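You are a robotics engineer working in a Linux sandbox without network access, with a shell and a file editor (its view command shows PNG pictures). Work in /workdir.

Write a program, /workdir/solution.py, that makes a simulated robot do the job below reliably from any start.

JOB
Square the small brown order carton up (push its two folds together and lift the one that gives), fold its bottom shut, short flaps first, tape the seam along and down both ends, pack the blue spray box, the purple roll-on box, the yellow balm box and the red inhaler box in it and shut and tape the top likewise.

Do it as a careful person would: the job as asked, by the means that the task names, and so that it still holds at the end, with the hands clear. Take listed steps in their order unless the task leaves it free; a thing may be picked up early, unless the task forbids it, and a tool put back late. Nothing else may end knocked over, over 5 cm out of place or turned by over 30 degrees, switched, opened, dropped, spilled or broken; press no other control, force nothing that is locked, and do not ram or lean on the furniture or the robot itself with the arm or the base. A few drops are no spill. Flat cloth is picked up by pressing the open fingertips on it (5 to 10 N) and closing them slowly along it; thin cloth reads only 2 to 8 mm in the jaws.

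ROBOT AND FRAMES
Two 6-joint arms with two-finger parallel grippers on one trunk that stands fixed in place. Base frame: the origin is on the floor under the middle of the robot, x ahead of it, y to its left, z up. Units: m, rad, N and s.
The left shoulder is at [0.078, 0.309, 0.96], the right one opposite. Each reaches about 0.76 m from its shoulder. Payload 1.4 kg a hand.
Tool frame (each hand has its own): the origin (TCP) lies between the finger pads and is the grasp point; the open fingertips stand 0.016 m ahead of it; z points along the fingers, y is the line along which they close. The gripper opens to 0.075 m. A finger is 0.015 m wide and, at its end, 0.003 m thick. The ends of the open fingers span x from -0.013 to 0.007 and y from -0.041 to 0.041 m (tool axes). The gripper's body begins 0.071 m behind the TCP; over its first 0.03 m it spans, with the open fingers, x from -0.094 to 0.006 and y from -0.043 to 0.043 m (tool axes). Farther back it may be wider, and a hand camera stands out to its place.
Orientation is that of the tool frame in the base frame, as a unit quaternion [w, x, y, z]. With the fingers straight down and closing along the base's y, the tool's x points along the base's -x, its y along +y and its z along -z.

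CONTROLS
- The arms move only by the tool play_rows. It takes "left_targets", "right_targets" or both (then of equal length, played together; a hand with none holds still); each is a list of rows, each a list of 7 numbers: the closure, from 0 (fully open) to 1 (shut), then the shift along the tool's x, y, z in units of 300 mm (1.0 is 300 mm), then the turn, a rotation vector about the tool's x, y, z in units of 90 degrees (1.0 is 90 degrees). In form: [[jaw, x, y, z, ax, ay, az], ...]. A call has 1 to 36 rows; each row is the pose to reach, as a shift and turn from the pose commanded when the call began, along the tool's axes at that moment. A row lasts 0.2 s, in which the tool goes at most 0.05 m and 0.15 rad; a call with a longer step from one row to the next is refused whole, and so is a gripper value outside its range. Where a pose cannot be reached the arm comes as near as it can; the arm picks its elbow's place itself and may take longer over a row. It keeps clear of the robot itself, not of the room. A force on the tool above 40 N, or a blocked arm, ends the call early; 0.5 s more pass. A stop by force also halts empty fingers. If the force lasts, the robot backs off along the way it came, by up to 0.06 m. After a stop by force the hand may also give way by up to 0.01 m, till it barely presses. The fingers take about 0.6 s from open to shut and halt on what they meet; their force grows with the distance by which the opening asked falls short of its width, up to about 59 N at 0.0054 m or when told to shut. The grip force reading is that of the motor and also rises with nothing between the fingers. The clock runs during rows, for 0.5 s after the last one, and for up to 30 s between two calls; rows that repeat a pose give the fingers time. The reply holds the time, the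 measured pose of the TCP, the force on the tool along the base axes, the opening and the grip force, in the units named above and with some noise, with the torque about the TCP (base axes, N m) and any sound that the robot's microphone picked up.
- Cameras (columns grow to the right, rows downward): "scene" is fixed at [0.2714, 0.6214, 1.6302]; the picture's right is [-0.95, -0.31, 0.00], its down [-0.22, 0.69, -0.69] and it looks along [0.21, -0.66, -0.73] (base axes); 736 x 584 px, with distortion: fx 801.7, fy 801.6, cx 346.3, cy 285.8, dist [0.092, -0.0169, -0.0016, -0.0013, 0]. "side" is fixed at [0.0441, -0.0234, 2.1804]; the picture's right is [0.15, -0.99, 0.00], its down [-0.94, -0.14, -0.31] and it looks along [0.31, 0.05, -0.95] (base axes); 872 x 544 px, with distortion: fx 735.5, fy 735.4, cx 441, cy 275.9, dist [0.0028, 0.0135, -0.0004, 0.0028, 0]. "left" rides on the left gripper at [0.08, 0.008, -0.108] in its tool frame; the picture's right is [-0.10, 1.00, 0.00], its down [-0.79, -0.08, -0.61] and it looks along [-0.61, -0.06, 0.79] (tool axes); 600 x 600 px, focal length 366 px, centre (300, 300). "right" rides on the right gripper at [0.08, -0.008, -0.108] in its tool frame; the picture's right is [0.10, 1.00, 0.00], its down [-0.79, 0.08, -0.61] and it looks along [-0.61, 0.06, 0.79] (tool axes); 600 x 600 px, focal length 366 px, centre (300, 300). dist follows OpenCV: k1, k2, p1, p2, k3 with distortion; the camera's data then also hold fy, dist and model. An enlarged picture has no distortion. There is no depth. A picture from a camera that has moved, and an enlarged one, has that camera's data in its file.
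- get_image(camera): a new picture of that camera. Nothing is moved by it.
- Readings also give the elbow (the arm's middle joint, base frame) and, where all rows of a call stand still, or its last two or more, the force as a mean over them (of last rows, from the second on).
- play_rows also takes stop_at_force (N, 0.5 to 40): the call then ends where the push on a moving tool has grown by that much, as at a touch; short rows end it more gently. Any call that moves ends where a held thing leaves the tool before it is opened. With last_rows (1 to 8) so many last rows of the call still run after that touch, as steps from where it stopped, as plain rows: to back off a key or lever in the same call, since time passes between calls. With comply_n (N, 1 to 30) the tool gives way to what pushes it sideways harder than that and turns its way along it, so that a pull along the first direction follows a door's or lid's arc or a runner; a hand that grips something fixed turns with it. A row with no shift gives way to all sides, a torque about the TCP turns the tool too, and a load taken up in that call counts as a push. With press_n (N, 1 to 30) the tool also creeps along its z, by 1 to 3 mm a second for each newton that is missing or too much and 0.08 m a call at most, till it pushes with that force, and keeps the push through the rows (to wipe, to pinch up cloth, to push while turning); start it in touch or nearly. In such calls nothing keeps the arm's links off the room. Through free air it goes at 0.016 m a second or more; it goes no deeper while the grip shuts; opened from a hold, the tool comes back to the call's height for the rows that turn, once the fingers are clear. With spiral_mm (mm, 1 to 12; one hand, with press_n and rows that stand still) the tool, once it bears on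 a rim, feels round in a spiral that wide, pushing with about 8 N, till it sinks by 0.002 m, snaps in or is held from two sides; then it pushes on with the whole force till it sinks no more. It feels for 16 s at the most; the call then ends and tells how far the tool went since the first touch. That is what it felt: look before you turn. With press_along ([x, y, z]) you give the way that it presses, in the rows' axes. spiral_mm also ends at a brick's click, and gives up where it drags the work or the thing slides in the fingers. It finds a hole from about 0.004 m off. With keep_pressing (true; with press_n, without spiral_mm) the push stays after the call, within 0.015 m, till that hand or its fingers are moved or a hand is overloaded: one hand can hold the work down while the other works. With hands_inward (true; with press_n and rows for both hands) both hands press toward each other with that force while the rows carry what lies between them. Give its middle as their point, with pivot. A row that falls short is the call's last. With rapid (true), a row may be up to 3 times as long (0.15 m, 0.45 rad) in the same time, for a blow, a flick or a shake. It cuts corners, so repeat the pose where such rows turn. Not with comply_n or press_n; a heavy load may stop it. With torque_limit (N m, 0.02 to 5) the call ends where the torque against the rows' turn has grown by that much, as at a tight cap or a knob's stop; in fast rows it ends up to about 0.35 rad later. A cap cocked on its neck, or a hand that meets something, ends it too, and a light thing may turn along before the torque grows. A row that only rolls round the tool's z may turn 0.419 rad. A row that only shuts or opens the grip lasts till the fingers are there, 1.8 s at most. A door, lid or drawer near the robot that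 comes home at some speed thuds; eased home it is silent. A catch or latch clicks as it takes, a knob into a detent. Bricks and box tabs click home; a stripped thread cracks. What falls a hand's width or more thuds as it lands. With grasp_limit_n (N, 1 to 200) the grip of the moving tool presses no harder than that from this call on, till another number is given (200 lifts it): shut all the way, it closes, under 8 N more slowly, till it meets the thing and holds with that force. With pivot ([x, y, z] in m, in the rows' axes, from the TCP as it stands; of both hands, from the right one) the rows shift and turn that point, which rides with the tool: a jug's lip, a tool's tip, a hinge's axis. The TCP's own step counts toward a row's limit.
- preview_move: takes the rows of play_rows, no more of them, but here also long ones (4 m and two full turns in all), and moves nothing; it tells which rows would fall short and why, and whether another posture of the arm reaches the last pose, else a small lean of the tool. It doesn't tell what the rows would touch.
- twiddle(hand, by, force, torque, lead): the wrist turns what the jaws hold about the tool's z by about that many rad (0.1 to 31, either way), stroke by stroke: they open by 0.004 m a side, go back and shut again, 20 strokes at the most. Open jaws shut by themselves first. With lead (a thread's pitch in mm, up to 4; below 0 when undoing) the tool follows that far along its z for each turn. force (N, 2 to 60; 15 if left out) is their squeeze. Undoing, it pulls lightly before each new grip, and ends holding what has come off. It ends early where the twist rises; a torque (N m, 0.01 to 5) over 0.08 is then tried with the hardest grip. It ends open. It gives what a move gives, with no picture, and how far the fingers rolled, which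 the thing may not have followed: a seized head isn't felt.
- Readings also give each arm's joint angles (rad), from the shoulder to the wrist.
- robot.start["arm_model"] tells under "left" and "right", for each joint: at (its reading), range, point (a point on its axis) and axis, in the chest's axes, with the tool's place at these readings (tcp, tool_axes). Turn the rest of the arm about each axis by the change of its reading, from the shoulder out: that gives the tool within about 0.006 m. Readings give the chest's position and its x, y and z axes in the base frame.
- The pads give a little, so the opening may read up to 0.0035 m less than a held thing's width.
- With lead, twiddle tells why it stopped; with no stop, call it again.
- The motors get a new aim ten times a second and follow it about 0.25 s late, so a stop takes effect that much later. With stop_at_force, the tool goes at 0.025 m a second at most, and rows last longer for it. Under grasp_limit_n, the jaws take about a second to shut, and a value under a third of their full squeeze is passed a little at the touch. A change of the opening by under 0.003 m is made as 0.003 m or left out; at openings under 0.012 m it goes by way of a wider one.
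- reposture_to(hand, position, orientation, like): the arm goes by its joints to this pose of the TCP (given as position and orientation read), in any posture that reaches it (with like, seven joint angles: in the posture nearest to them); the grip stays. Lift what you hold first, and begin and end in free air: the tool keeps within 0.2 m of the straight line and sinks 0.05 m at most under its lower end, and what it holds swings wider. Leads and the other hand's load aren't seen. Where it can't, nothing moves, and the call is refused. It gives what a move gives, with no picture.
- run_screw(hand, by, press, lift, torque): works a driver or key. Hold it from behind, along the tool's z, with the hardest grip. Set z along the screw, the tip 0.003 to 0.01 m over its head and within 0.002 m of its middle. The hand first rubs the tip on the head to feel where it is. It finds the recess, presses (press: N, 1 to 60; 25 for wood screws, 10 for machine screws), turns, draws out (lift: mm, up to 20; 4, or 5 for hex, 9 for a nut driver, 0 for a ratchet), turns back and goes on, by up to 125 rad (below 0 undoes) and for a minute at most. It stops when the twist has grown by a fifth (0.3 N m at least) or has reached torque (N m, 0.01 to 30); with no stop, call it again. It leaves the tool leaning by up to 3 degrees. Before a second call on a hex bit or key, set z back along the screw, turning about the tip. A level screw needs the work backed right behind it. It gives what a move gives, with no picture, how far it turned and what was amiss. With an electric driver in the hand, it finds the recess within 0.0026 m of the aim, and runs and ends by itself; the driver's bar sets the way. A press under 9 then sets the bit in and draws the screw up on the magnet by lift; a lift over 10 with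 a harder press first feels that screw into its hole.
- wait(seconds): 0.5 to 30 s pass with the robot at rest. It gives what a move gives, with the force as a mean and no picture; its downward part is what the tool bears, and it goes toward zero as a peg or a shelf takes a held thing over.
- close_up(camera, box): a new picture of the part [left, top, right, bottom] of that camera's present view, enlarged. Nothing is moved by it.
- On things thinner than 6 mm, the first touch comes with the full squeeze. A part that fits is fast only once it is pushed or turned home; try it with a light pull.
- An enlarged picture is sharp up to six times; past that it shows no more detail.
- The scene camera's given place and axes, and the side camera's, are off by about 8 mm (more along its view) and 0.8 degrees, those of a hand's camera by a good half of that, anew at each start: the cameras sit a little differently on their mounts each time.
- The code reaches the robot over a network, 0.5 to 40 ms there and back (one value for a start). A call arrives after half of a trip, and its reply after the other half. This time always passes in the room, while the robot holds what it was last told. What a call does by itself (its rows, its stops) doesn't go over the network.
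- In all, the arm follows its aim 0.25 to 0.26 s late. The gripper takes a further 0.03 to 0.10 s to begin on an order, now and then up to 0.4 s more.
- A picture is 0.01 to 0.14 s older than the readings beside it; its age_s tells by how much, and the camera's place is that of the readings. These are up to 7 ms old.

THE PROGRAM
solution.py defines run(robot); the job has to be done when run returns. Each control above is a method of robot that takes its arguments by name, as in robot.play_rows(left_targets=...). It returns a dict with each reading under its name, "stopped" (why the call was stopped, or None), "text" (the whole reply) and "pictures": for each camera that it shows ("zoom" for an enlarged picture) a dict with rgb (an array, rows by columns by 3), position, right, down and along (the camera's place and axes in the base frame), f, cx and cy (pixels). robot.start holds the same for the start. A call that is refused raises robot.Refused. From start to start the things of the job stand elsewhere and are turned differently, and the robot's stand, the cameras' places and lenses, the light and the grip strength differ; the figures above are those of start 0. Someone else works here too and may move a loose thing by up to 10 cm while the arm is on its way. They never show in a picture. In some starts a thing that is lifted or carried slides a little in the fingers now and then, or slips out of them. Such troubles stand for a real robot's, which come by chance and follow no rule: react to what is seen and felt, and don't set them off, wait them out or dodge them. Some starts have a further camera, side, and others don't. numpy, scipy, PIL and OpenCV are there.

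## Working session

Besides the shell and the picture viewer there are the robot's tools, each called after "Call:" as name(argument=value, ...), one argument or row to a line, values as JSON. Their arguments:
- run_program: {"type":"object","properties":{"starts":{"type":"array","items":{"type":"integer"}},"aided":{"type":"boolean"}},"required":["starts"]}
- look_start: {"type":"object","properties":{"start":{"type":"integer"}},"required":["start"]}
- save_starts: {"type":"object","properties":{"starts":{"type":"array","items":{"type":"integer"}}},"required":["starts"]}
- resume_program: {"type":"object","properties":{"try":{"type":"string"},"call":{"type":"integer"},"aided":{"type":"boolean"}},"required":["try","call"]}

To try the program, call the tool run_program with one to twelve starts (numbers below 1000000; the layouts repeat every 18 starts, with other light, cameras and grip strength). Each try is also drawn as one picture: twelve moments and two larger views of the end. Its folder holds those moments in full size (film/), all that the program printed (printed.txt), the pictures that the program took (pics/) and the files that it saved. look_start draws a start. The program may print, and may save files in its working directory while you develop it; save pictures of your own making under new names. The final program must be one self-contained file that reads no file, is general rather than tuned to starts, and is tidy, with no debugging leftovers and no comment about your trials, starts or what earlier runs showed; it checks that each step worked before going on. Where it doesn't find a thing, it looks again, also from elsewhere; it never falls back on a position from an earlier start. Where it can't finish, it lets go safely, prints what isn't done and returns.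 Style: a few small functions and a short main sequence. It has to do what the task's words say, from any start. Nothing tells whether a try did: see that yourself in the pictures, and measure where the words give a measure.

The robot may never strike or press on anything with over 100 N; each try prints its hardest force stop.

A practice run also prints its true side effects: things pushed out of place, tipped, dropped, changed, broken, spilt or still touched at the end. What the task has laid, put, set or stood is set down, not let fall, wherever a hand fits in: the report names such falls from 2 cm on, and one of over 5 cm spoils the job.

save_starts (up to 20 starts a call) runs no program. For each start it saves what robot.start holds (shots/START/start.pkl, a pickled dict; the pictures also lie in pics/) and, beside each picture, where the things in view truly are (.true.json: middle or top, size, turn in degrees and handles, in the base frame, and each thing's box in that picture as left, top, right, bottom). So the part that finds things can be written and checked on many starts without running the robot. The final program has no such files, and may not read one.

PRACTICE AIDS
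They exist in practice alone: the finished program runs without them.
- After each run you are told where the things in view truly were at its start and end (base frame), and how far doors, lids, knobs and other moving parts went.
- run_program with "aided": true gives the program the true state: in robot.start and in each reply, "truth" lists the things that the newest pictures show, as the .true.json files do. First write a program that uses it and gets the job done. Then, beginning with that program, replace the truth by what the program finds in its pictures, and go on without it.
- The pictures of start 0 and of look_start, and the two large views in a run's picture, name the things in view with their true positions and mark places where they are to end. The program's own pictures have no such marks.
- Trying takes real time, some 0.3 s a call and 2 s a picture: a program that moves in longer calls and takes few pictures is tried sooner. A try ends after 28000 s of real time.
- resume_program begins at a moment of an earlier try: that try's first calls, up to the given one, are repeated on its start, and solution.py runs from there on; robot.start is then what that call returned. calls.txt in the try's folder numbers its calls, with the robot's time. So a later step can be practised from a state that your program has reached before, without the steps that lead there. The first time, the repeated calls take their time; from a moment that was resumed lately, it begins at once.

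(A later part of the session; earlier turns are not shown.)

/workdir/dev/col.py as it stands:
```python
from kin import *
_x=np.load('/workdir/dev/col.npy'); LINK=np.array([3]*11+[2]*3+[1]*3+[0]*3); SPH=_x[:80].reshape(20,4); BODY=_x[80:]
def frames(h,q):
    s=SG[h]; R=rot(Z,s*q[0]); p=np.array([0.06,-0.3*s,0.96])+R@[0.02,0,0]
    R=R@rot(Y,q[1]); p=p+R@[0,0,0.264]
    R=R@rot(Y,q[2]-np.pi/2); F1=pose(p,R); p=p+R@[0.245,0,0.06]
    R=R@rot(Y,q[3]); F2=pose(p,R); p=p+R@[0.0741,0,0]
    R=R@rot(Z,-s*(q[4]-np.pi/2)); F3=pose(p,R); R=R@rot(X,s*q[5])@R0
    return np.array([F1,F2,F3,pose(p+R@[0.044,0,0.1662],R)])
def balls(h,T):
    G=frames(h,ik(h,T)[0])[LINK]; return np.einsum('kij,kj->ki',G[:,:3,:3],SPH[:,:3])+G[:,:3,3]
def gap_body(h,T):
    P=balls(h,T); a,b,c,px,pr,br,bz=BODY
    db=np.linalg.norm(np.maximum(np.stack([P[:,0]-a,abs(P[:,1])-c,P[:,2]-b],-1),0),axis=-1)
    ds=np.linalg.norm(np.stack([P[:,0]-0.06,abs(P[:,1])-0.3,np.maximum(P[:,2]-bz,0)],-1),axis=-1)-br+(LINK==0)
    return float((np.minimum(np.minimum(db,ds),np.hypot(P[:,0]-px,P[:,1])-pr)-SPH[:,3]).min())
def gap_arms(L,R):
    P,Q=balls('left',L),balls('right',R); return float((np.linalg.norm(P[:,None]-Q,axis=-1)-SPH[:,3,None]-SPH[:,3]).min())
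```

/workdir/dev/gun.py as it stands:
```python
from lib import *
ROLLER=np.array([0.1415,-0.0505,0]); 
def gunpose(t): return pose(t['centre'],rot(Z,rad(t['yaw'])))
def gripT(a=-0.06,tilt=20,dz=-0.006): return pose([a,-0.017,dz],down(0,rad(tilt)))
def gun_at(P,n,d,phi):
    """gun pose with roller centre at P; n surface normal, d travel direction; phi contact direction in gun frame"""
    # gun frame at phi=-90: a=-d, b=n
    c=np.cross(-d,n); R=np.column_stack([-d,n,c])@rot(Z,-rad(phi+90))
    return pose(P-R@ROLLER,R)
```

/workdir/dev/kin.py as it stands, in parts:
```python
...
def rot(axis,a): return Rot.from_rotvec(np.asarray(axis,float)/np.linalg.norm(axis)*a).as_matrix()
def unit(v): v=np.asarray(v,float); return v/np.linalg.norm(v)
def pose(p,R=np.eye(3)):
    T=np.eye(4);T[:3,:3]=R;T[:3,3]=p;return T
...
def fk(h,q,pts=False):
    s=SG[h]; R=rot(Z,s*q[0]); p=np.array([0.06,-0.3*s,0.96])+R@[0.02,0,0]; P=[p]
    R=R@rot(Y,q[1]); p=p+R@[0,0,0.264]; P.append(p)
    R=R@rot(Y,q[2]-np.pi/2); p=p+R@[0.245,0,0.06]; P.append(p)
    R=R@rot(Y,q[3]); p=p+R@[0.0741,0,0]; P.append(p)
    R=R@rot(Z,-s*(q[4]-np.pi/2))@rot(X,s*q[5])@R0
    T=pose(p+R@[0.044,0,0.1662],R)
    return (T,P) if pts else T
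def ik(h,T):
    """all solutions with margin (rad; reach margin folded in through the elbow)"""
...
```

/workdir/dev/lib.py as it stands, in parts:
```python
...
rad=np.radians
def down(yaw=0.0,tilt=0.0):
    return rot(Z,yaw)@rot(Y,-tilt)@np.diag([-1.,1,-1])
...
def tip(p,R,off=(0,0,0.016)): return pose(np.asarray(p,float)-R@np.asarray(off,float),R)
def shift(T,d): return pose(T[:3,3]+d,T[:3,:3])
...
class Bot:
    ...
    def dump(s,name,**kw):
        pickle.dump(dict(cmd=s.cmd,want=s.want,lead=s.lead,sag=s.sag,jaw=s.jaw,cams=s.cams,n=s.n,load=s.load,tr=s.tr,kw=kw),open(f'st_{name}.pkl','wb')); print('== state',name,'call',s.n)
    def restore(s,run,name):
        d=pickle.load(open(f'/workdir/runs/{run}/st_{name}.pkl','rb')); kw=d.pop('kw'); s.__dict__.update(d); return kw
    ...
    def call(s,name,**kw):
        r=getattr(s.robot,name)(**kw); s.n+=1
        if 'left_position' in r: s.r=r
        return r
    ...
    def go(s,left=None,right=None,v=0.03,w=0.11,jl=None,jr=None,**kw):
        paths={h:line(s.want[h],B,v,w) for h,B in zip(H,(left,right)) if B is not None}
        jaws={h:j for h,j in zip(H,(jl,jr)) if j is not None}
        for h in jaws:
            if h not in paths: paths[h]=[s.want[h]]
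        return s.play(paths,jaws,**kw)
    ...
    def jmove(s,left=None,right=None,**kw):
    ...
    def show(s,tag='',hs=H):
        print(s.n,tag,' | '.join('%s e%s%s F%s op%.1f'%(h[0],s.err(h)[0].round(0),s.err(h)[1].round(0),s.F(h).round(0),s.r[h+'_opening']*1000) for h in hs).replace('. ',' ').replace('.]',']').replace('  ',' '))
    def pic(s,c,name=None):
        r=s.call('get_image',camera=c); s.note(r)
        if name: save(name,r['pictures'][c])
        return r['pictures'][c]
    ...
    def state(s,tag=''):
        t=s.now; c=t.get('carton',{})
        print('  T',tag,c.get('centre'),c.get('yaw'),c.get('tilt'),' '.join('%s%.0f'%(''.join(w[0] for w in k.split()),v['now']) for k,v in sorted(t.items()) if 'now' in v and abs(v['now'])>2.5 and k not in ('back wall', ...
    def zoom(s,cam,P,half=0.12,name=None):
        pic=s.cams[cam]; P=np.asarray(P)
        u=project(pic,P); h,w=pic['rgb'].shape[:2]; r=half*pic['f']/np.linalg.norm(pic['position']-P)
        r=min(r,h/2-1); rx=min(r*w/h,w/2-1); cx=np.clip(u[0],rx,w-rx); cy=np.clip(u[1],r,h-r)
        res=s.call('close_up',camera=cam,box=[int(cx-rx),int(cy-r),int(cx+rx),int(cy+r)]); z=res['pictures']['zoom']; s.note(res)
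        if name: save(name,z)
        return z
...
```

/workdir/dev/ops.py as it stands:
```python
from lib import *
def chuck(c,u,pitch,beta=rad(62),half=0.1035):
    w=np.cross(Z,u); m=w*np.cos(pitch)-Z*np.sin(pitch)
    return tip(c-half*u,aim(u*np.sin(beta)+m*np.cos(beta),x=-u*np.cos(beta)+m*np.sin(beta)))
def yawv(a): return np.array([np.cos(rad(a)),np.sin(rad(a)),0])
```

View /workdir/v/a.png

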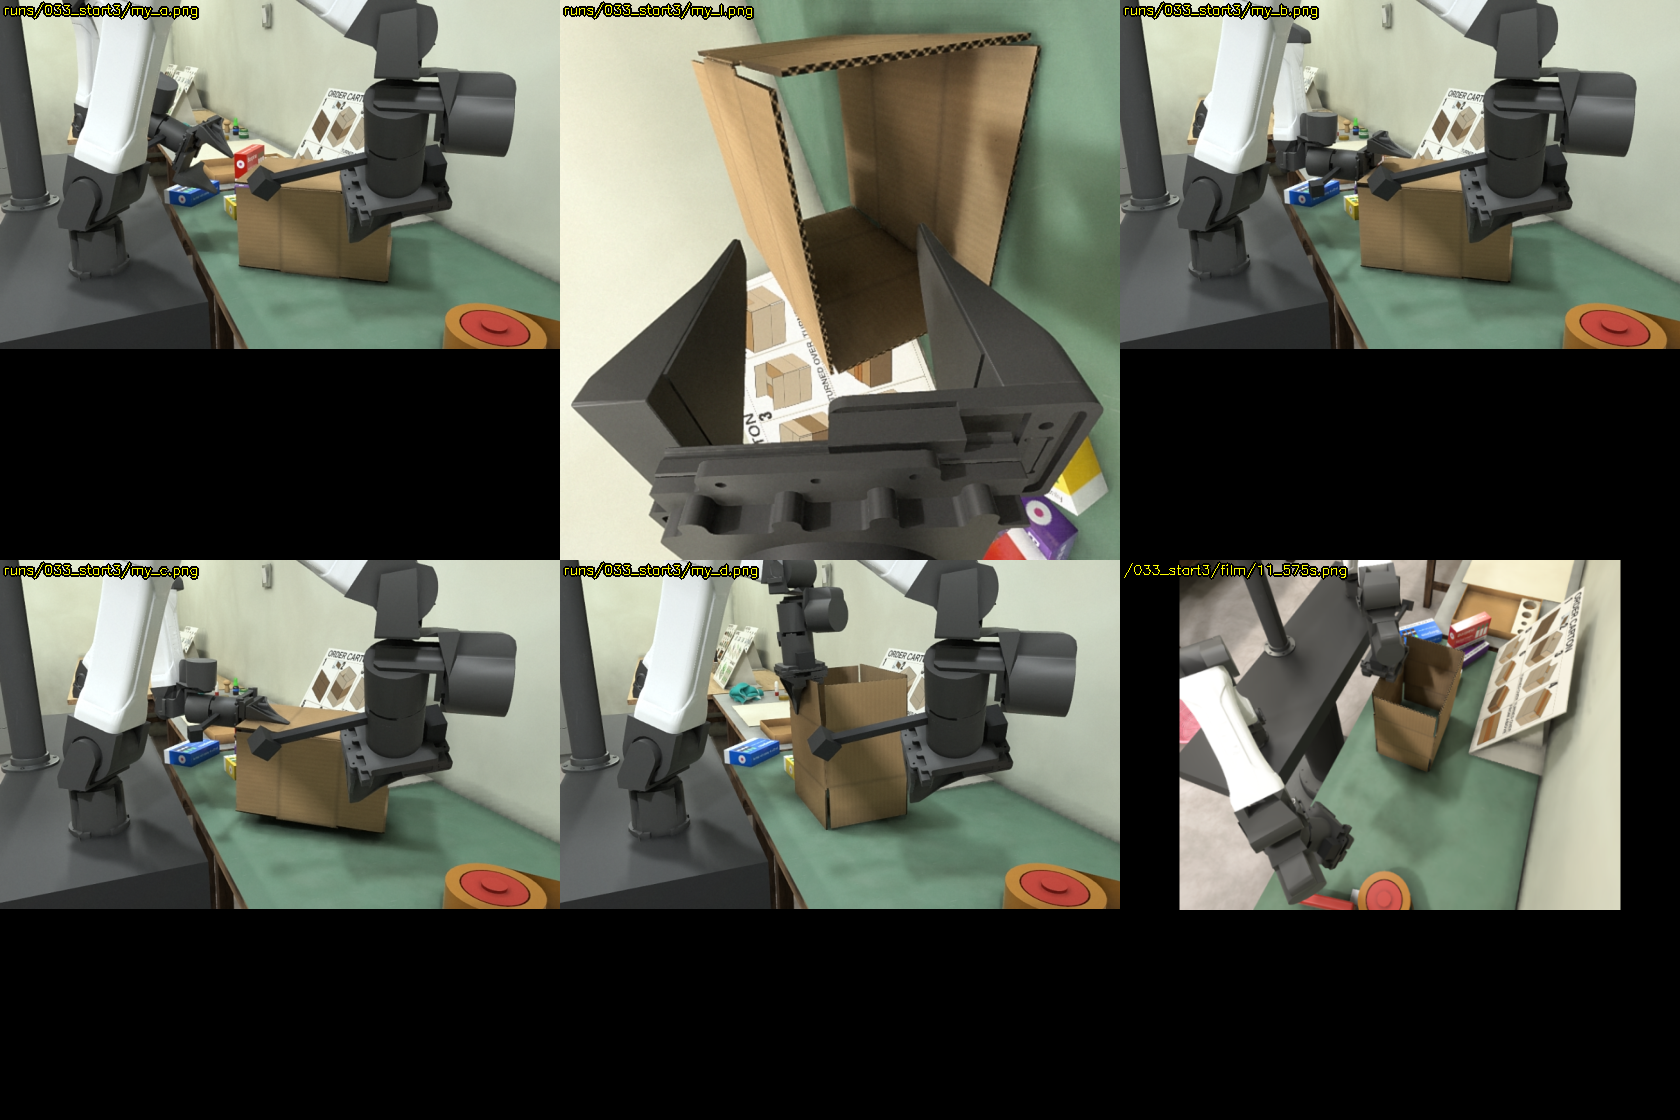

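```bash
cd /workdir
cat > solution.py <<'E'
import sys; sys.path.insert(0,'/workdir/dev')
from ops import *
from col import *
def run(robot):
    b=Bot(robot); b.restore('033_start3','y')
    c=np.array([0.399,-0.068,0.918])
    b.go(jl=0.3); T=b.want['left']; b.go(left=[shift(T,0.03*Z),pose(T[:3,3]+0.11*Z,rot(Y,rad(0))@rot(X,rad(-30))@T[:3,:3])],v=0.01)
    b.zoom('scene',[0.62,0.12,0.88],0.25,'leaf')
    def S(a,r=0.055,pitch=45,out=0.004):
        d=Z*np.cos(rad(a))-Y*np.sin(rad(a)); n=Y*np.cos(rad(a))+Z*np.sin(rad(a))
        return tip(c+0.1*Y+r*d+out*n,down(rad(-90),rad(90-pitch)))
    b.go(left=shift(S(0),0.06*Z+0.04*Y),jl=1); b.go(left=S(0,out=0.03)); b.pic('side'); b.state()
    for a in (20,45,70,90):
        b.go(left=S(a),v=0.008); b.show(a,['left']); b.pic('scene'); b.state()
    b.go(left=[S(a) for a in (70,45,20,10)],v=0.008); b.pic('scene'); b.state()
    b.go(left=[S(a) for a in (20,45,70,90)],v=0.008)
    for a in (105,120,135,150):
        b.go(left=S(a,r=0.04,pitch=65),v=0.008); b.show(a,['left']); b.pic('scene'); b.state()
    b.pic('scene','a')
    b.go(left=[S(a,r=0.04,pitch=65) for a in (130,110,90)]+[S(a) for a in (70,45,20)],v=0.008); b.pic('scene','b'); b.state()
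    b.call('wait',seconds=20); b.pic('scene'); b.state()
    b.dump('y')
E
cat > dev/t2.py <<'E'
from ops import *
c=np.array([0.399,-0.068,0.918])
def S(a,r=0.055,pitch=45,out=0.004):
    d=Z*np.cos(rad(a))-Y*np.sin(rad(a)); n=Y*np.cos(rad(a))+Z*np.sin(rad(a))
    return tip(c+0.1*Y+r*d+out*n,down(rad(-90),rad(90-pitch)))
for T in (shift(S(0),0.06*Z+0.04*Y),S(0),S(90),S(120,0.04,65),S(150,0.04,65)): print(ik('left',T))
E
cd dev; python3 t2.py
```

```text
(array([ 0.3566,  0.2674,  1.3509,  1.1874,  0.8465, -1.0859]), np.float64(0.3484707999948904))
(array([ 0.456 ,  0.2911,  1.568 ,  0.8677,  0.883 , -0.9643]), np.float64(0.6681908911696623))
(array([ 0.5865,  0.4093,  1.6231,  0.6036,  0.9411, -0.8164]), np.float64(0.9061560477685657))
(array([ 0.6681,  0.5612,  1.3575,  0.9416,  1.2326, -0.8544]), np.float64(0.5942434129470386))
(array([ 0.6437,  0.5404,  1.4538,  0.8746,  1.226 , -0.8793]), np.float64(0.6612983339441845))
```

Call:
resume_program(
  try="033_start3",
  call=167,
  aided=true,
)

```text
start 3: the program ran to its end; ended at 621 s after 30 calls; force stops 0; side effects: none; picture: runs/034_start3/film.png
truly, at the start (base frame, m): small brown order carton middle [0.395, -0.147, 0.742], turned -108.0 degrees; blue spray box middle [0.285, 0.301, 0.757], turned 43.0 degrees; small brown order carton inside top [0.35, -0.133, 0.818], turned -108.0 degrees; purple roll-on box middle [0.448, 0.285, 0.757], turned -118.0 degrees; yellow balm box middle [0.401, 0.141, 0.757], turned 2.0 degrees; red inhaler box middle [0.385, 0.06, 0.781], turned 4.0 degrees; small brown order carton left bottom flap middle [0.319, -0.097, 0.748], turned to 0.0 degrees (shut 90.0, open 0.0); small brown order carton front bottom flap middle [0.308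, -0.12, 0.742], turned to 0.0 degrees (shut 90.0, open 0.0); small brown order carton left wall middle [0.403, -0.124, 0.748], turned to 2.0 degrees (shut 90.0, open 0.0); small brown order carton back bottom flap middle [0.262, -0.262, 0.751], turned to 0.0 degrees (shut 90.0, open 0.0); small brown order carton right bottom flap middle [0.258, -0.287, 0.744], turned to -0.0 degrees (shut 90.0, open 0.0); small brown order carton back wall middle [0.349, -0.29, 0.751], turned to 178.0 degrees (shut 90.0, open 0.0); small brown order carton left top flap middle [0.486, -0.15, 0.748], turned to 0.0 degrees (shut 90.0, open 0.0); small brown order carton front top flap middle [0.482, -0.175, 0.742], turned to 0.0 degrees (shut 90.0, open 0.0); small brown order carton right wall middle [0.342, -0.314, 0.744], turned to 2.0 degrees (shut 90.0, open 0.0); carton leaflet middle [0.638, 0.12, 0.873], turned -90.0 degrees
truly, at the end (base frame, m): small brown order carton middle [0.476, -0.153, 0.869], turned 91.0 degrees; blue spray box middle [0.285, 0.301, 0.757], turned 43.0 degrees; small brown order carton inside top [0.399, -0.154, 0.916], turned 91.0 degrees; purple roll-on box middle [0.448, 0.285, 0.757], turned -118.0 degrees; yellow balm box middle [0.401, 0.142, 0.757], turned 2.0 degrees; red inhaler box middle [0.442, 0.303, 0.816], turned 50.0 degrees; small brown order carton right bottom flap middle [0.397, -0.05, 0.956], turned to 1.5 degrees (shut 90.0, open 0.0); small brown order carton right wall middle [0.397, -0.049, 0.869], turned to 87.3 degrees (shut 90.0, open 0.0); small brown order carton left wall middle [0.401, -0.253, 0.869], turned to 87.3 degrees (shut 90.0, open 0.0); small brown order carton left bottom flap middle [0.401, -0.253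, 0.956], turned to -1.4 degrees (shut 90.0, open 0.0); small brown order carton back bottom flap middle [0.321, -0.149, 0.96], turned to -1.2 degrees (shut 90.0, open 0.0); small brown order carton front bottom flap middle [0.475, -0.153, 0.96], turned to 0.8 degrees (shut 90.0, open 0.0); red tape gun middle [0.449, -0.521, 0.769], turned 10.0 degrees; small brown order carton right top flap middle [0.397, -0.049, 0.782], turned to -0.1 degrees (shut 90.0, open 0.0); small brown order carton left top flap middle [0.401, -0.252, 0.782], turned to 1.4 degrees (shut 90.0, open 0.0); small brown order carton back wall middle [0.322, -0.149, 0.869], turned to 92.7 degrees (shut 90.0, open 0.0)
truly, parts that move: small brown order carton left bottom flap turns from 90 (shut) to 0 (open) degrees: 0 at the start, -1.6 to 0 on the way, -1.4 at the end; small brown order carton front bottom flap turns from 90 (shut) to 0 (open) degrees: 0 at the start, 0 to 0.8 on the way, 0.8 at the end; small brown order carton left wall turns from 90 (shut) to 0 (open) degrees: 2 at the start, 2 to 89.6 on the way, 87.3 at the end; small brown order carton back bottom flap turns from 90 (shut) to 0 (open) degrees: 0 at the start, -2.6 to 0.2 on the way, -1.2 at the end; small brown order carton right bottom flap turns from 90 (shut) to 0 (open) degrees: -0 at the start, -0 to 5.8 on the way, 1.5 at the end; small brown order carton back wall turns from 90 (shut) to 0 (open) degrees: 178 at the start, 90.4 to 178 on the way, 92.7 at the end; small brown order carton left top flap turns from 90 (shut) to 0 (open) degrees: 0 at the start, 0 to 1.4 on the way, 1.4 at the end; small brown order carton front top flap turns from 90 (shut) to 0 (open) degrees: 0 at the start, 0 to 1.3 on the way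, 1.3 at the end
  T  [0.476, -0.071, 0.869] 90.0 90 lw88 rw88
174 20 l e[-2 2 -1][0 0 0] F[-6 3 -2] op0.0
  T  [0.474, -0.091, 0.869] 91.0 90 lw88 rw88
176 45 l e[-2 2 -1][0 1 0] F[-6 4 -2] op0.0
  T  [0.473, -0.111, 0.869] 91.0 90 lw88 rw88
178 70 l e[-0 2 1][ 0 0 -0] F[2 0 2] op0.0
  T  [0.473, -0.126, 0.869] 91.0 90 lw88 rw88
180 90 l e[-0 1 3][0 0 0] F[2 2 4] op0.0
  T  [0.473, -0.132, 0.869] 91.0 90 lw87 rw87
  T  [0.473, -0.132, 0.869] 91.0 90 lw87 rw87
185 105 l e[ 4 -5 4][-2 -1 -0] F[-7 5 -2] op0.0
  T  [0.475, -0.146, 0.869] 91.0 90 lw87 rw87
187 120 l e[ 3 -1 7][-0 -1 0] F[ 4 -2 5] op0.0
  T  [0.475, -0.146, 0.869] 91.0 90 lw87 rbf5 rw87
189 135 l e[ 4 -2 9][-1 -1 0] F[ 7 -4 4] op0.0
  T  [0.475, -0.146, 0.869] 91.0 90 lw87 rbf6 rw87
191 150 l e[ 3 -6 11][-2 -1 0] F[ 6 -3 5] op0.0
  T  [0.475, -0.146, 0.869] 91.0 90 lw87 rbf5 rw87
  T  [0.476, -0.153, 0.869] 91.0 90 lw87 rw87
  T  [0.476, -0.153, 0.869] 91.0 90 lw87 rw87
== state y call 197
```

View /workdir/runs/034_start3/my_leaf.png

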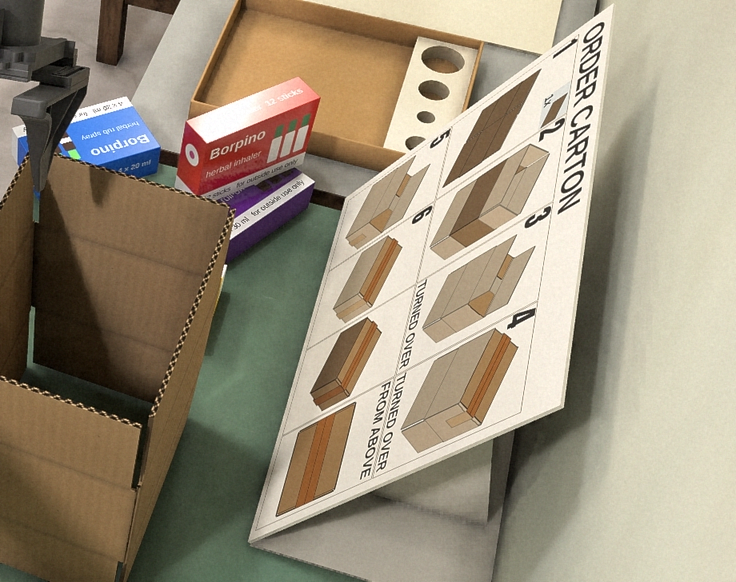

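```bash
cd /workdir
cat > solution.py <<'E'
import sys; sys.path.insert(0,'/workdir/dev')
from ops import *
from col import *
c=np.array([0.399,-0.068,0.918])
def S(s,a,r=0.05,pitch=45,out=0.004):
    d=Z*np.cos(rad(a))-s*Y*np.sin(rad(a)); n=s*Y*np.cos(rad(a))+Z*np.sin(rad(a))
    return tip(c+0.1*s*Y+r*d+out*n,down(rad(-90*s),rad(90-pitch)))
def both(L,**k): return dict(left=[S(1,a,**k) for a in L],right=[S(-1,a,**k) for a in L])
def run(robot):
    b=Bot(robot); b.restore('033_start3','y')
    b.go(jl=0.3); T=b.want['left']; b.go(left=[shift(T,0.03*Z),pose(T[:3,3]+0.11*Z,rot(Y,rad(0))@rot(X,rad(-30))@T[:3,:3])],v=0.01)
    b.jmove(right=shift(S(-1,0),0.03*Z-0.08*Y))
    b.go(left=shift(S(1,0),0.06*Z+0.04*Y),jl=1); b.go(**both([0],out=0.03)); b.pic('scene'); b.state(); b.dump('x')
    for a in (20,45,70,90):
        b.go(**both([a]),v=0.008); b.show(a); b.pic('scene'); b.state()
    b.pic('scene','a')
    b.go(**both([70,45,20,10]),v=0.008); b.pic('scene'); b.state()
    b.go(**both([20,45,70,90]),v=0.008)
    for a in (105,120,135,150):
        b.go(**both([a],r=0.035,pitch=50),v=0.008); b.show(a); b.pic('scene'); b.state()
    b.pic('scene','b')
    b.go(**both([130,110,90],r=0.035,pitch=50),v=0.008);b.go(**both([70,45,20]),v=0.008); b.pic('scene','c'); b.state()
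    b.call('wait',seconds=20); b.pic('scene'); b.state()
    b.dump('y')
if __name__=='__main__':
    for a,k in ((0,{}),(90,{}),(120,dict(r=0.035,pitch=50)),(150,dict(r=0.035,pitch=50))): print(ik('left',S(1,a,**k))[1],ik('right',S(-1,a,**k))[1],gap_arms(S(1,a,**k),S(-1,a,**k)))
E
python3 solution.py
```

```text
0.6877073976906367 0.35295742054917745 0.17665908268741481
0.9011976737062145 0.6875110907026192 0.06953734772954631
0.8776625694388327 0.6766767186266625 0.08375330971912014
0.9221523411054668 0.7051567979971891 0.10619626587046806
```

Call:
resume_program(
  try="033_start3",
  call=167,
  aided=true,
)

```text
start 3: the program ran to its end; ended at 625 s after 32 calls; force stops 0; side effects: none; picture: runs/035_start3/film.png
truly, at the start (base frame, m): small brown order carton middle [0.395, -0.147, 0.742], turned -108.0 degrees; blue spray box middle [0.285, 0.301, 0.757], turned 43.0 degrees; small brown order carton inside top [0.35, -0.133, 0.818], turned -108.0 degrees; purple roll-on box middle [0.448, 0.285, 0.757], turned -118.0 degrees; yellow balm box middle [0.401, 0.141, 0.757], turned 2.0 degrees; red inhaler box middle [0.385, 0.06, 0.781], turned 4.0 degrees; small brown order carton left bottom flap middle [0.319, -0.097, 0.748], turned to 0.0 degrees (shut 90.0, open 0.0); small brown order carton front bottom flap middle [0.308, -0.12, 0.742], turned to 0.0 degrees (shut 90.0, open 0.0); small brown order carton left wall middle [0.403, -0.124, 0.748], turned to 2.0 degrees (shut 90.0, open 0.0); small brown order carton back bottom flap middle [0.262, -0.262, 0.751], turned to 0.0 degrees (shut 90.0, open 0.0); small brown order carton right bottom flap middle [0.258, -0.287, 0.744], turned to -0.0 degrees (shut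 90.0, open 0.0); small brown order carton back wall middle [0.349, -0.29, 0.751], turned to 178.0 degrees (shut 90.0, open 0.0); small brown order carton left top flap middle [0.486, -0.15, 0.748], turned to 0.0 degrees (shut 90.0, open 0.0); small brown order carton front top flap middle [0.482, -0.175, 0.742], turned to 0.0 degrees (shut 90.0, open 0.0); small brown order carton right wall middle [0.342, -0.314, 0.744], turned to 2.0 degrees (shut 90.0, open 0.0); carton leaflet middle [0.638, 0.12, 0.873], turned -90.0 degrees
truly, at the end (base frame, m): small brown order carton middle [0.475, -0.073, 0.869], turned 90.0 degrees; blue spray box middle [0.285, 0.301, 0.757], turned 43.0 degrees; small brown order carton inside top [0.399, -0.073, 0.916], turned 90.0 degrees; purple roll-on box middle [0.448, 0.285, 0.757], turned -118.0 degrees; yellow balm box middle [0.401, 0.142, 0.757], turned 2.0 degrees; red inhaler box middle [0.442, 0.303, 0.816], turned 50.0 degrees; small brown order carton right bottom flap middle [0.397, 0.001, 0.942], turned to 52.2 degrees (shut 90.0, open 0.0); small brown order carton left bottom flap middle [0.4, -0.139, 0.937], turned to 60.2 degrees (shut 90.0, open 0.0); small brown order carton left wall middle [0.399, -0.173, 0.869], turned to 87.9 degrees (shut 90.0, open 0.0); small brown order carton right wall middle [0.398, 0.031, 0.869], turned to 87.9 degrees (shut 90.0, open 0.0); small brown order carton front bottom flap middle [0.476, -0.073, 0.96], turned to -0.3 degrees (shut 90.0, open 0.0); small brown order carton back bottom flap middle [0.321, -0.069, 0.96], turned to -1.2 degrees (shut 90.0, open 0.0); small brown order carton back wall middle [0.322, -0.069, 0.869], turned to 92.1 degrees (shut 90.0, open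 0.0); small brown order carton left top flap middle [0.399, -0.172, 0.782], turned to 1.4 degrees (shut 90.0, open 0.0); small brown order carton right top flap middle [0.398, 0.031, 0.782], turned to -0.1 degrees (shut 90.0, open 0.0); small brown order carton front top flap middle [0.475, -0.073, 0.778], turned to 1.3 degrees (shut 90.0, open 0.0)
truly, parts that move: small brown order carton left bottom flap turns from 90 (shut) to 0 (open) degrees: 0 at the start, -1.4 to 115.8 on the way, 60.2 at the end; small brown order carton front bottom flap turns from 90 (shut) to 0 (open) degrees: 0 at the start, -0.3 to 0.8 on the way, -0.3 at the end; small brown order carton left wall turns from 90 (shut) to 0 (open) degrees: 2 at the start, 2 to 88.3 on the way, 87.9 at the end; small brown order carton back bottom flap turns from 90 (shut) to 0 (open) degrees: 0 at the start, -1.3 to 0 on the way, -1.2 at the end; small brown order carton right bottom flap turns from 90 (shut) to 0 (open) degrees: -0 at the start, -0 to 101.9 on the way, 52.2 at the end; small brown order carton back wall turns from 90 (shut) to 0 (open) degrees: 178 at the start, 91.7 to 178 on the way, 92.1 at the end; small brown order carton left top flap turns from 90 (shut) to 0 (open) degrees: 0 at the start, 0 to 1.4 on the way, 1.4 at the end; small brown order carton front top flap turns from 90 (shut) to 0 (open) degrees: 0 at the start, 0 to 4.5 on the way, 1.3 at the end
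  !! jmove reach right -0.019363768805457093 [-0.1456  0.3152  1.4152  1.5553  0.7959 -1.7753]
  T  [0.476, -0.071, 0.869] 90.0 90 lw88 rw88
== state x call 173
174 20 l e[ 0 13 -4][2 1 2] F[-8 6 -2] op0.0 | r e[ 0 -13 -2][-2 0 -1] F[ 7 -6 2] op0.0
  T  [0.476, -0.07, 0.869] 90.0 90 lbf10 lw88 rbf10 rw88
176 45 l e[ 3 21 -3][4 1 3] F[-6 8 -0] op0.0 | r e[ -1 -21 -3][-4 0 -2] F[ 6 -9 4] op0.0
  T  [0.476, -0.07, 0.869] 90.0 90 lbf26 lw88 rbf26 rw88
178 70 l e[ 3 20 3][3 1 3] F[-1 7 6] op0.0 | r e[ 1 -20  3][-3 -0 -2] F[ 1 -8 8] op0.0
  T  [0.477, -0.07, 0.869] 90.0 90 lbf53 lw88 rbf49 rw88
180 90 l e[ 4 18 8][2 0 3] F[1 6 7] op0.0 | r e[ 3 -17  7][-3 -1 -2] F[-0 -7 9] op0.0
  T  [0.479, -0.07, 0.869] 90.0 90 ftf3 lbf83 lw88 rbf75 rw88
  T  [0.475, -0.071, 0.869] 90.0 90 lbf41 lw87 rbf37 rw87
186 105 l e[ 4 -8 17][-3 -1 -0] F[-8 4 1] op0.0 | r e[ 3 7 13][ 4 -1 0] F[-7 -0 2] op0.0
  T  [0.48, -0.072, 0.869] 90.0 90 ftf4 lbf88 lw88 rbf78 rw88
188 120 l e[ 5 -10 20][-4 -2 -1] F[-1 -0 6] op0.0 | r e[ 6 7 15][ 3 -2 0] F[-0 0 5] op0.0
  T  [0.48, -0.072, 0.869] 90.0 90 ftf4 lbf97 lw88 rbf85 rw88
190 135 l e[ 7 -14 21][-4 -3 -1] F[ 0 -1 6] op0.0 | r e[ 6 11 14][ 3 -2 1] F[-0 3 8] op0.0
  T  [0.478, -0.072, 0.869] 90.0 90 ftf3 lbf109 lw88 rbf95 rw88
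192 150 l e[ 10 -17 23][-4 -4 -1] F[ 1 -2 6] op0.0 | r e[ 5 15 16][ 4 -2 1] F[-0 3 6] op0.0
  T  [0.478, -0.072, 0.869] 90.0 90 ftf3 lbf116 lw88 rbf102 rw88
  T  [0.475, -0.073, 0.869] 90.0 90 lbf60 lw88 rbf52 rw88
  T  [0.475, -0.073, 0.869] 90.0 90 lbf60 lw88 rbf52 rw88
== state y call 199
```

```bash
cd /workdir
cd dev; cat > t5.py <<'E'
from gun import *
from ops import yawv
from col import *
def gun_on(P,d,gam): return gun_at(P,Z,d,gam-90)
def grip(rev,tau,a=-0.06):
    return pose([a,-0.017,-0.006],rot(Y,-rad(tau))@down(np.pi*rev))
def path(c,d,zt,g0=85,g1=45):
    L=0.1035+0.012
    return [(c-L*d+(zt-0.045)*Z,g0),(c-L*d+(zt+0.012)*Z,g0-10),(c+(zt+0.012)*Z,60),(c+L*d+(zt+0.012)*Z,g1),(c+L*d+(zt-0.045)*Z,g1-5),(c+L*d+(zt-0.045)*Z,g1+10)]
if __name__=='__main__':
  for rev,tau in ((0,20),(0,40),(0,55),(1,0),(1,25)):
    print('rev',rev,'tau',tau); G=grip(rev,tau)
    for x in (0.36,0.42,0.48,0.54):
        row=''
        for y in (0.05,-0.05,-0.15,-0.25,-0.35):
            ok=[]
            for h in range(-180,180,10):
                m=min(ik('right',gun_on(P,yawv(h),g)@G)[1] for zt in (0.925,0.85) for P,g in path(np.array([x,y,0]),yawv(h),zt))
                if m>0.02: ok.append(h)
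            runs=[]
            for h in ok:
                if runs and runs[-1][1]==h-10: runs[-1][1]=h
                else: runs.append([h,h])
            row+='%-22s'%(' '.join('%d..%d'%tuple(r) for r in runs) or '-')
        print('  ',x,row)
E
time python3 t5.py
```

```text
rev 0 tau 20
   0.36 -                     -                     -                     -                     -                     
   0.42 -                     -                     -                     -                     -                     
   0.48 -                     -                     -                     -                     -                     
   0.54 -                     -                     -                     -                     -                     
rev 0 tau 40
   0.36 -                     -                     -                     -                     -                     
   0.42 -                     -                     -                     -                     -                     
   0.48 -                     -                     -                     -                     -                     
   0.54 -                     -                     -                     -                     -                     
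rev 0 tau 55
   0.36 -                     -                     -                     -                     -                     
   0.42 -                     -                     -                     -                     -                     
   0.48 -                     -                     -                     -                     -                     
   0.54 -                     -                     -                     -                     -                     
rev 1 tau 0
   0.36 -180..-180 110..170   80..160               70..140               50..120               30..100               
   0.42 -180..-170 110..170   90..160               70..140               40..120               30..110               
   0.48 -180..-180 110..170   90..170               80..150               60..130               40..120               
   0.54 120..160              100..160              80..160               70..140               60..130               
rev 1 tau 25
   0.36 -180..-180 130..170   -180..-180 120..170   -180..-180 100..170   90..150               70..130               
   0.42 130..170              120..170              100..170              80..150               70..140               
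   0.48 130..150              120..160              100..150              90..150               70..130               
   0.54 -                     120..140              110..140              90..130               80..120               
real	0m4.408s
user	0m4.409s
sys	0m0.053s
```

```bash
cd /workdir
cd dev; cat >> ops.py <<'E'
from col import *
def hd(deg,pitch): return down(rad(deg),rad(90-pitch))
class Top:
    """mouth of the standing carton: c centre at short-hinge height, seam heading"""
    def __init__(s,c,head): s.c=np.array(c,float); s.h=head; s.d=yawv(head); s.n=yawv(head-90)
    def P(s,a,n,z): return s.c+a*s.d+n*s.n+z*Z
    def short(s,sg,ang,r,out=0.002):
        a=rad(ang); return s.P(sg*(0.1-r*np.sin(a)+out*np.cos(a)),0,r*np.cos(a)+out*np.sin(a))
    def long(s,sg,ang,r,out=0.002,a0=0):
        a=rad(ang); return s.P(a0,sg*(0.075-r*np.sin(a)+out*np.cos(a)),0.004+r*np.cos(a)+out*np.sin(a))
E
cat > t6.py <<'E'
from ops import *
for c in ([0.40,-0.08,0.918],[0.45,-0.12,0.918],[0.45,-0.2,0.918],[0.36,-0.2,0.918],[0.45,-0.12,0.842]):
  m=Top(c,125); print(c)
  for tau in (15,30):
    s={15:0.04,30:0.06}[tau]; Hd=tip(m.P(0,-0.075+s,0),down(rad(35),rad(tau)))
    print(' tau',tau,'holder',round(ik('right',Hd)[1],2),round(ik('right',shift(Hd,0.1*Z-0.06*m.d))[1],2),round(gap_body('right',Hd),2))
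    print('   short',[(p,round(ik('left',L)[1],2),round(gap_arms(L,Hd),3)) for p in (15,25,35) for L in [tip(m.short(1,90,0.035),hd(-55,p))]])
    for h in (-80,-100,-120): print('   long',h,[(p,a,round(ik('left',L)[1],2),round(gap_arms(L,Hd),3)) for p in (15,30) for a in (0,50,85) for L in [tip(m.long(1,a,0.055),hd(h,p))]])
E
python3 t6.py | sed 's/np.float64//g; s/[()]//g' | head -40
```

```text
[0.4, -0.08, 0.918]
 tau 15 holder 0.61 0.18 0.18
   short [15, 0.48, 0.024, 25, 0.64, 0.023, 35, 0.83, 0.022]
   long -80 [15, 0, 0.62, 0.029, 15, 50, 0.71, 0.006, 15, 85, 0.74, 0.021, 30, 0, 0.79, 0.012, 30, 50, 0.85, 0.022, 30, 85, 0.88, 0.024]
   long -100 [15, 0, 0.3, 0.028, 15, 50, 0.35, 0.025, 15, 85, 0.37, 0.01, 30, 0, 0.44, 0.021, 30, 50, 0.59, 0.02, 30, 85, 0.6, 0.012]
   long -120 [15, 0, -0.6, 0.044, 15, 50, -0.37, 0.038, 15, 85, -0.02, 0.015, 30, 0, -0.39, 0.041, 30, 50, -0.22, 0.031, 30, 85, 0.11, 0.019]
 tau 30 holder 0.97 0.55 0.15
   short [15, 0.48, 0.036, 25, 0.64, 0.036, 35, 0.83, 0.026]
   long -80 [15, 0, 0.62, 0.039, 15, 50, 0.71, 0.017, 15, 85, 0.74, 0.008, 30, 0, 0.79, 0.024, 30, 50, 0.85, 0.017, 30, 85, 0.88, 0.027]
   long -100 [15, 0, 0.3, 0.042, 15, 50, 0.35, 0.029, 15, 85, 0.37, -0.001, 30, 0, 0.44, 0.043, 30, 50, 0.59, 0.026, 30, 85, 0.6, 0.009]
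   long -120 [15, 0, -0.6, 0.056, 15, 50, -0.37, 0.031, 15, 85, -0.02, 0.007, 30, 0, -0.39, 0.052, 30, 50, -0.22, 0.03, 30, 85, 0.11, 0.005]
[0.45, -0.12, 0.918]
 tau 15 holder 0.57 0.09 0.21
   short [15, 0.75, 0.024, 25, 0.9, 0.023, 35, 1.1, 0.022]
   long -80 [15, 0, 0.65, 0.029, 15, 50, 0.73, 0.006, 15, 85, 0.75, 0.021, 30, 0, 0.54, 0.02, 30, 50, 0.8, 0.022, 30, 85, 0.89, 0.024]
   long -100 [15, 0, 0.31, 0.028, 15, 50, 0.37, 0.025, 15, 85, 0.39, 0.01, 30, 0, -0.1, 0.029, 30, 50, 0.21, 0.02, 30, 85, 0.39, 0.012]
   long -120 [15, 0, -1.02, 0.049, 15, 50, -0.63, 0.042, 15, 85, -0.43, 0.028, 30, 0, -0.94, 0.052, 30, 50, -0.62, 0.031, 30, 85, -0.44, 0.027]
 tau 30 holder 0.94 0.5 0.19
   short [15, 0.75, 0.036, 25, 0.9, 0.036, 35, 1.1, 0.026]
   long -80 [15, 0, 0.65, 0.039, 15, 50, 0.73, 0.017, 15, 85, 0.75, 0.008, 30, 0, 0.54, 0.024, 30, 50, 0.8, 0.017, 30, 85, 0.89, 0.027]
   long -100 [15, 0, 0.31, 0.042, 15, 50, 0.37, 0.029, 15, 85, 0.39, -0.001, 30, 0, -0.1, 0.042, 30, 50, 0.21, 0.026, 30, 85, 0.39, 0.009]
   long -120 [15, 0, -1.02, 0.064, 15, 50, -0.63, 0.047, 15, 85, -0.43, 0.027, 30, 0, -0.94, 0.054, 30, 50, -0.62, 0.037, 30, 85, -0.44, 0.019]
[0.45, -0.2, 0.918]
 tau 15 holder 0.59 0.1 0.2
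   short [15, 0.85, 0.024, 25, 1.18, 0.023, 35, 1.24, 0.022]
   long -80 [15, 0, 0.69, 0.029, 15, 50, 0.85, 0.006, 15, 85, 0.88, 0.021, 30, 0, 0.19, 0.02, 30, 50, 0.39, 0.022, 30, 85, 0.52, 0.024]
   long -100 [15, 0, 0.09, 0.028, 15, 50, 0.34, 0.025, 15, 85, 0.46, 0.01, 30, 0, -0.36, 0.036, 30, 50, -0.12, 0.016, 30, 85, 0.03, 0.012]
   long -120 [15, 0, -1.09, 0.054, 15, 50, -0.71, 0.05, 15, 85, -0.53, 0.038, 30, 0, -1.18, 0.048, 30, 50, -0.9, 0.029, 30, 85, -0.74, 0.024]
 tau 30 holder 0.92 0.46 0.19
   short [15, 0.85, 0.036, 25, 1.18, 0.036, 35, 1.24, 0.026]
   long -80 [15, 0, 0.69, 0.039, 15, 50, 0.85, 0.017, 15, 85, 0.88, 0.008, 30, 0, 0.19, 0.024, 30, 50, 0.39, 0.017, 30, 85, 0.52, 0.027]
   long -100 [15, 0, 0.09, 0.042, 15, 50, 0.34, 0.029, 15, 85, 0.46, -0.001, 30, 0, -0.36, 0.048, 30, 50, -0.12, 0.018, 30, 85, 0.03, 0.009]
   long -120 [15, 0, -1.09, 0.07, 15, 50, -0.71, 0.051, 15, 85, -0.53, 0.038, 30, 0, -1.18, 0.047, 30, 50, -0.9, 0.025, 30, 85, -0.74, 0.026]
[0.36, -0.2, 0.918]
 tau 15 holder 0.64 0.22 0.11
   short [15, 0.76, 0.024, 25, 0.94, 0.023, 35, 1.14, 0.022]
   long -80 [15, 0, 0.89, 0.029, 15, 50, 0.98, 0.006, 15, 85, 0.99, 0.021, 30, 0, 0.85, 0.02, 30, 50, 1.0, 0.022, 30, 85, 1.09, 0.024]
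   long -100 [15, 0, 0.5, 0.028, 15, 50, 0.57, 0.025, 15, 85, 0.6, 0.01, 30, 0, 0.37, 0.03, 30, 50, 0.57, 0.02, 30, 85, 0.72, 0.012]
   long -120 [15, 0, -0.15, 0.03, 15, 50, 0.2, 0.044, 15, 85, 0.29, 0.015, 30, 0, -0.39, 0.042, 30, 50, -0.13, 0.028, 30, 85, 0.03, 0.019]
 tau 30 holder 0.83 0.49 0.1
```

```bash
cd /workdir/dev; cat > solid.py <<'E'
from col import *
from scipy.spatial import ConvexHull
import itertools
def box(x,y,z): return np.array(list(itertools.product(x,y,z)),float)
def finger(s,op):
    P=np.array([[0.006,0,0.016],[-0.006,0,0.016],[0.006,0.003,0.016],[-0.006,0.003,0.016],[0.006,0,-0.07],[0.006,0.022,-0.055],[0.006,0.022,-0.07],[-0.094,0,-0.05],[-0.094,0.022,-0.055],[-0.094,0,-0.07],[-0.094,0.022,-0.07]]); P[:,1]=s*(P[:,1]+op/2); return P
def cyl(c,ax,r,l):
    ax=np.asarray(ax,float); e1=unit(np.cross(ax,[0.3,0.5,0.7])); e2=np.cross(ax,e1); a=np.arange(8)*np.pi/4
    return np.array([np.asarray(c)+s*l/2*ax+r*(np.cos(t)*e1+np.sin(t)*e2) for s in (-1,1) for t in a])
def prep(P):
    h=ConvexHull(P); pts=[]
    for f in h.simplices:
        n=int(max(2,np.ceil(np.ptp(P[f],axis=0).max()/0.012)))
        pts+=[(i*P[f[0]]+j*P[f[1]]+(n-i-j)*P[f[2]])/n for i in range(n+1) for j in range(n+1-i)]
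    pts=np.array(pts); _,k=np.unique((pts/0.008).round(),axis=0,return_index=True)
    return np.r_[P,pts[k]],np.unique(h.equations.round(5),axis=0)
_c={}
def parts(op):
    if op not in _c: _c[op]=[(3,*prep(finger(1,op))),(3,*prep(finger(-1,op))),(3,*prep(box((-0.094,0.006),(-0.045,0.045),(-0.1,-0.071)))),(3,*prep(cyl([-0.044,0,-0.135],Z,0.032,0.08))),(3,*prep(box((-0.02,0.097),(-0.015,0.015),(-0.125,-0.1)))),
        (2,*prep(cyl([0,0,0],X,0.034,0.08))),(1,*prep(cyl([0.074,0,0.065],Z,0.034,0.07))),(1,*prep(box((-0.03,0.08),(-0.035,0.035),(-0.03,0.06)))),(0,*prep(box((0,0.245),(-0.03,0.03),(0.03,0.09))))]
    return _c[op]
def solid(h,T,op=0.0):
    F=frames(h,ik(h,T)[0]); return [(P@F[l,:3,:3].T+F[l,:3,3],np.c_[E[:,:3]@F[l,:3,:3].T,E[:,3]-E[:,:3]@F[l,:3,:3].T@F[l,:3,3]]) for l,P,E in parts(op)]
def body(P,T=np.eye(4)):
    P,E=prep(P); return [(P@T[:3,:3].T+T[:3,3],np.c_[E[:,:3]@T[:3,:3].T,E[:,3]-E[:,:3]@T[:3,:3].T@T[:3,3]])]
def dist(A,B):
    PA=np.concatenate([a[0] for a in A]); PB=np.concatenate([a[0] for a in B])
    return float(min(min((PA@E[:,:3].T+E[:,3]).max(1).min() for _,E in B),min((PB@E[:,:3].T+E[:,3]).max(1).min() for _,E in A)))
if __name__=='__main__':
    import pickle
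    A=pickle.load(open('../runs/032_start3/arms.pkl','rb')); hit=[];free=[]
    for Q,b,t,j in A:
        if b and b[0]>1 and "other arm" in t.split(';')[0]:
            k=b[0]-1; d=[dist(*[solid(h,fk(h,Q[h][i]),0.075*(1-j)) for h in ('left','right')]) for i in (k,k-1)]; hit.append(d[0]); free.append(d[1])
    print(np.percentile(hit,[5,25,50,75,90,97]).round(3),np.percentile(free,[3,10,25,50,75]).round(3))
E
time python3 solid.py
cat > t6.py <<'E'
from ops import *
from solid import *
f=lambda v:'%d'%round(v*1000)
for c,head in (([0.42,-0.1,0.918],125),([0.42,-0.1,0.918],150)):
  m=Top(c,head); print(c,head)
  for tau in (15,30):
    s={15:0.04,30:0.06}[tau]; Hd=tip(m.P(0,-0.075+s,0),down(rad(head-90),rad(tau))); S=solid('right',Hd,0.075)
    print(' tau',tau,'holder',round(ik('right',Hd)[1],2))
    print('   short',[(p,f(dist(solid('left',L),S))) for p in (15,25,35) for L in [tip(m.short(1,90,0.035),hd(head-180,p))]])
    for h in (-70,-90,-110): print('   long',h,' | '.join('p%d '%p+' '.join('%s(%.1f)'%(f(dist(solid('left',L),S)),ik('left',L)[1]) for a in (0,30,55,85) for L in [tip(m.long(1,a,0.055),hd(h,p))]) for p in (10,25)))
E
python3 t6.py
```

```text
[-0.023 -0.016 -0.013 -0.007 -0.001  0.01 ] [-0.016 -0.014 -0.01  -0.003  0.002]
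[0.42, -0.1, 0.918] 125
 tau 15 holder 0.6
   short [(15, '22'), (25, '18'), (35, '5')]
   long -70 p10 28(0.8) 6(0.9) -10(0.8) -11(0.7) | p25 21(0.9) 5(1.0) -11(1.0) -12(1.0)
   long -90 p10 36(0.4) 16(0.5) 1(0.5) -7(0.5) | p25 24(0.6) 11(0.6) -4(0.7) -10(0.7)
   long -110 p10 38(0.0) 20(0.2) 10(0.2) 4(0.2) | p25 28(-0.1) 16(0.1) 2(0.3) -5(0.4)
 tau 30 holder 0.96
   short [(15, '20'), (25, '18'), (35, '5')]
   long -70 p10 30(0.8) 11(0.9) -7(0.8) -10(0.7) | p25 22(0.9) 8(1.0) -11(1.0) -13(1.0)
   long -90 p10 45(0.4) 20(0.5) 4(0.5) 0(0.5) | p25 38(0.6) 16(0.6) 1(0.7) -11(0.7)
   long -110 p10 51(0.0) 28(0.2) 15(0.2) 13(0.2) | p25 37(-0.1) 21(0.1) 11(0.3) 2(0.4)
[0.42, -0.1, 0.918] 150
 tau 15 holder 0.54
   short [(15, '22'), (25, '18'), (35, '5')]
   long -70 p10 36(0.8) 17(0.9) 4(0.8) -3(0.7) | p25 33(0.9) 12(1.0) -3(1.0) -11(1.0)
   long -90 p10 39(0.4) 21(0.4) 12(0.5) 7(0.5) | p25 35(0.6) 16(0.6) 4(0.6) -3(0.7)
   long -110 p10 41(0.1) 26(0.2) 20(0.2) 17(0.2) | p25 36(0.1) 18(0.3) 7(0.4) 4(0.4)
 tau 30 holder 0.85
   short [(15, '20'), (25, '18'), (35, '5')]
   long -70 p10 46(0.8) 22(0.9) 7(0.8) 4(0.7) | p25 39(0.9) 17(1.0) 4(1.0) -8(1.0)
   long -90 p10 52(0.4) 29(0.4) 17(0.5) 15(0.5) | p25 42(0.6) 21(0.6) 13(0.6) 5(0.7)
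   long -110 p10 47(0.1) 32(0.2) 24(0.2) 25(0.2) | p25 45(0.1) 26(0.3) 19(0.4) 13(0.4)
real	0m3.330s
user	0m3.312s
sys	0m0.088s
```

```bash
cd /workdir
cat > solution.py <<'E'
import sys; sys.path.insert(0,'/workdir/dev')
from ops import *
c=np.array([0.414,-0.142,0.8185]); yaw=-104
def K(p,yaw,th=0): return pose(p,rot(Z,rad(yaw))@rot(X,rad(-th)))
def G(depth=0.038,pitch=0,dz=0,g=30):
    z=Y*np.cos(rad(g))+X*np.sin(rad(g)); R=aim(z*np.cos(rad(pitch))-Z*np.sin(rad(pitch)),x=np.cross(Z,z))
    return pose(np.array([0.01,-0.129+0.038,0.0765+dz])+(depth-0.038)*z,R)
K0=K(c,yaw); goal=np.array([0.41,-0.09,0.869])
pre=[K0@G(0.0,20,0.10),K0@G(-0.035,20,0.07),K0@G(-0.035,15,0.012)]; ins=[K0@G(0.0,8,0.003),K0@G()]
turn=[K(c+0.03*Z,yaw)@G(),K((0.39,-0.11,0.895),-90,30)@G(),K((0.39,-0.09,0.91),-70,60)@G(),K(goal+0.02*Z,-55,90)@G()]
def run(robot):
    b=Bot(robot); b.restore('026_start3','y'); u=yawv(yaw); w=np.cross(Z,u)
    T=b.want['left']; b.go(left=[shift(T,0.03*Z),shift(T,0.05*Z-0.03*w),shift(T,0.1*Z-0.04*w),shift(T,0.22*Z-0.02*w)],right=shift(b.want['right'],0.12*u+0.08*Z),v=0.015)
    b.jmove(left=pre[0],jaws={'left':0.0}); b.go(left=pre[1:]); b.show('pre',['left']); b.pic('left','l')
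    b.go(left=ins,v=0.008); b.show('in',['left']); b.pic('side','b'); b.state()
    b.go(jl=1.0); b.show('shut',['left']); b.pic('side'); b.state()
    for T in turn: b.go(left=T,v=0.015); b.show('',['left']); b.pic('side'); b.state()
    b.go(left=K(goal,-55,90)@G(),v=0.005); b.show('down',['left']); b.pic('side','d'); b.state()
    b.go(jl=0.4); T=b.want['left']; b.go(left=shift(T,-0.05*T[:3,2]+0.04*Z),v=0.01); b.pic('scene'); b.state(); print({k:v['centre'] for k,v in b.now.items() if 'wall' in k})
    b.dump('y')
if __name__=='__main__':
    for T in pre+ins+turn: print(T[:3,3].round(3),round(ik('left',T)[1],2),round(gap_body('left',T),3))
E
python3 solution.py
```

```text
[ 0.296 -0.103  0.995] 0.68 0.108
[ 0.271 -0.079  0.965] 0.64 0.076
[ 0.271 -0.079  0.907] 0.48 0.013
[ 0.296 -0.103  0.898] 0.22 0.006
[ 0.323 -0.13   0.895] 0.02 0.009
[ 0.323 -0.13   0.925] 0.11 0.031
[ 0.349 -0.12   1.007] 0.99 0.149
[ 0.413 -0.092  1.027] 0.4 0.19
[ 0.478 -0.054  0.98 ] 0.02 0.278
```

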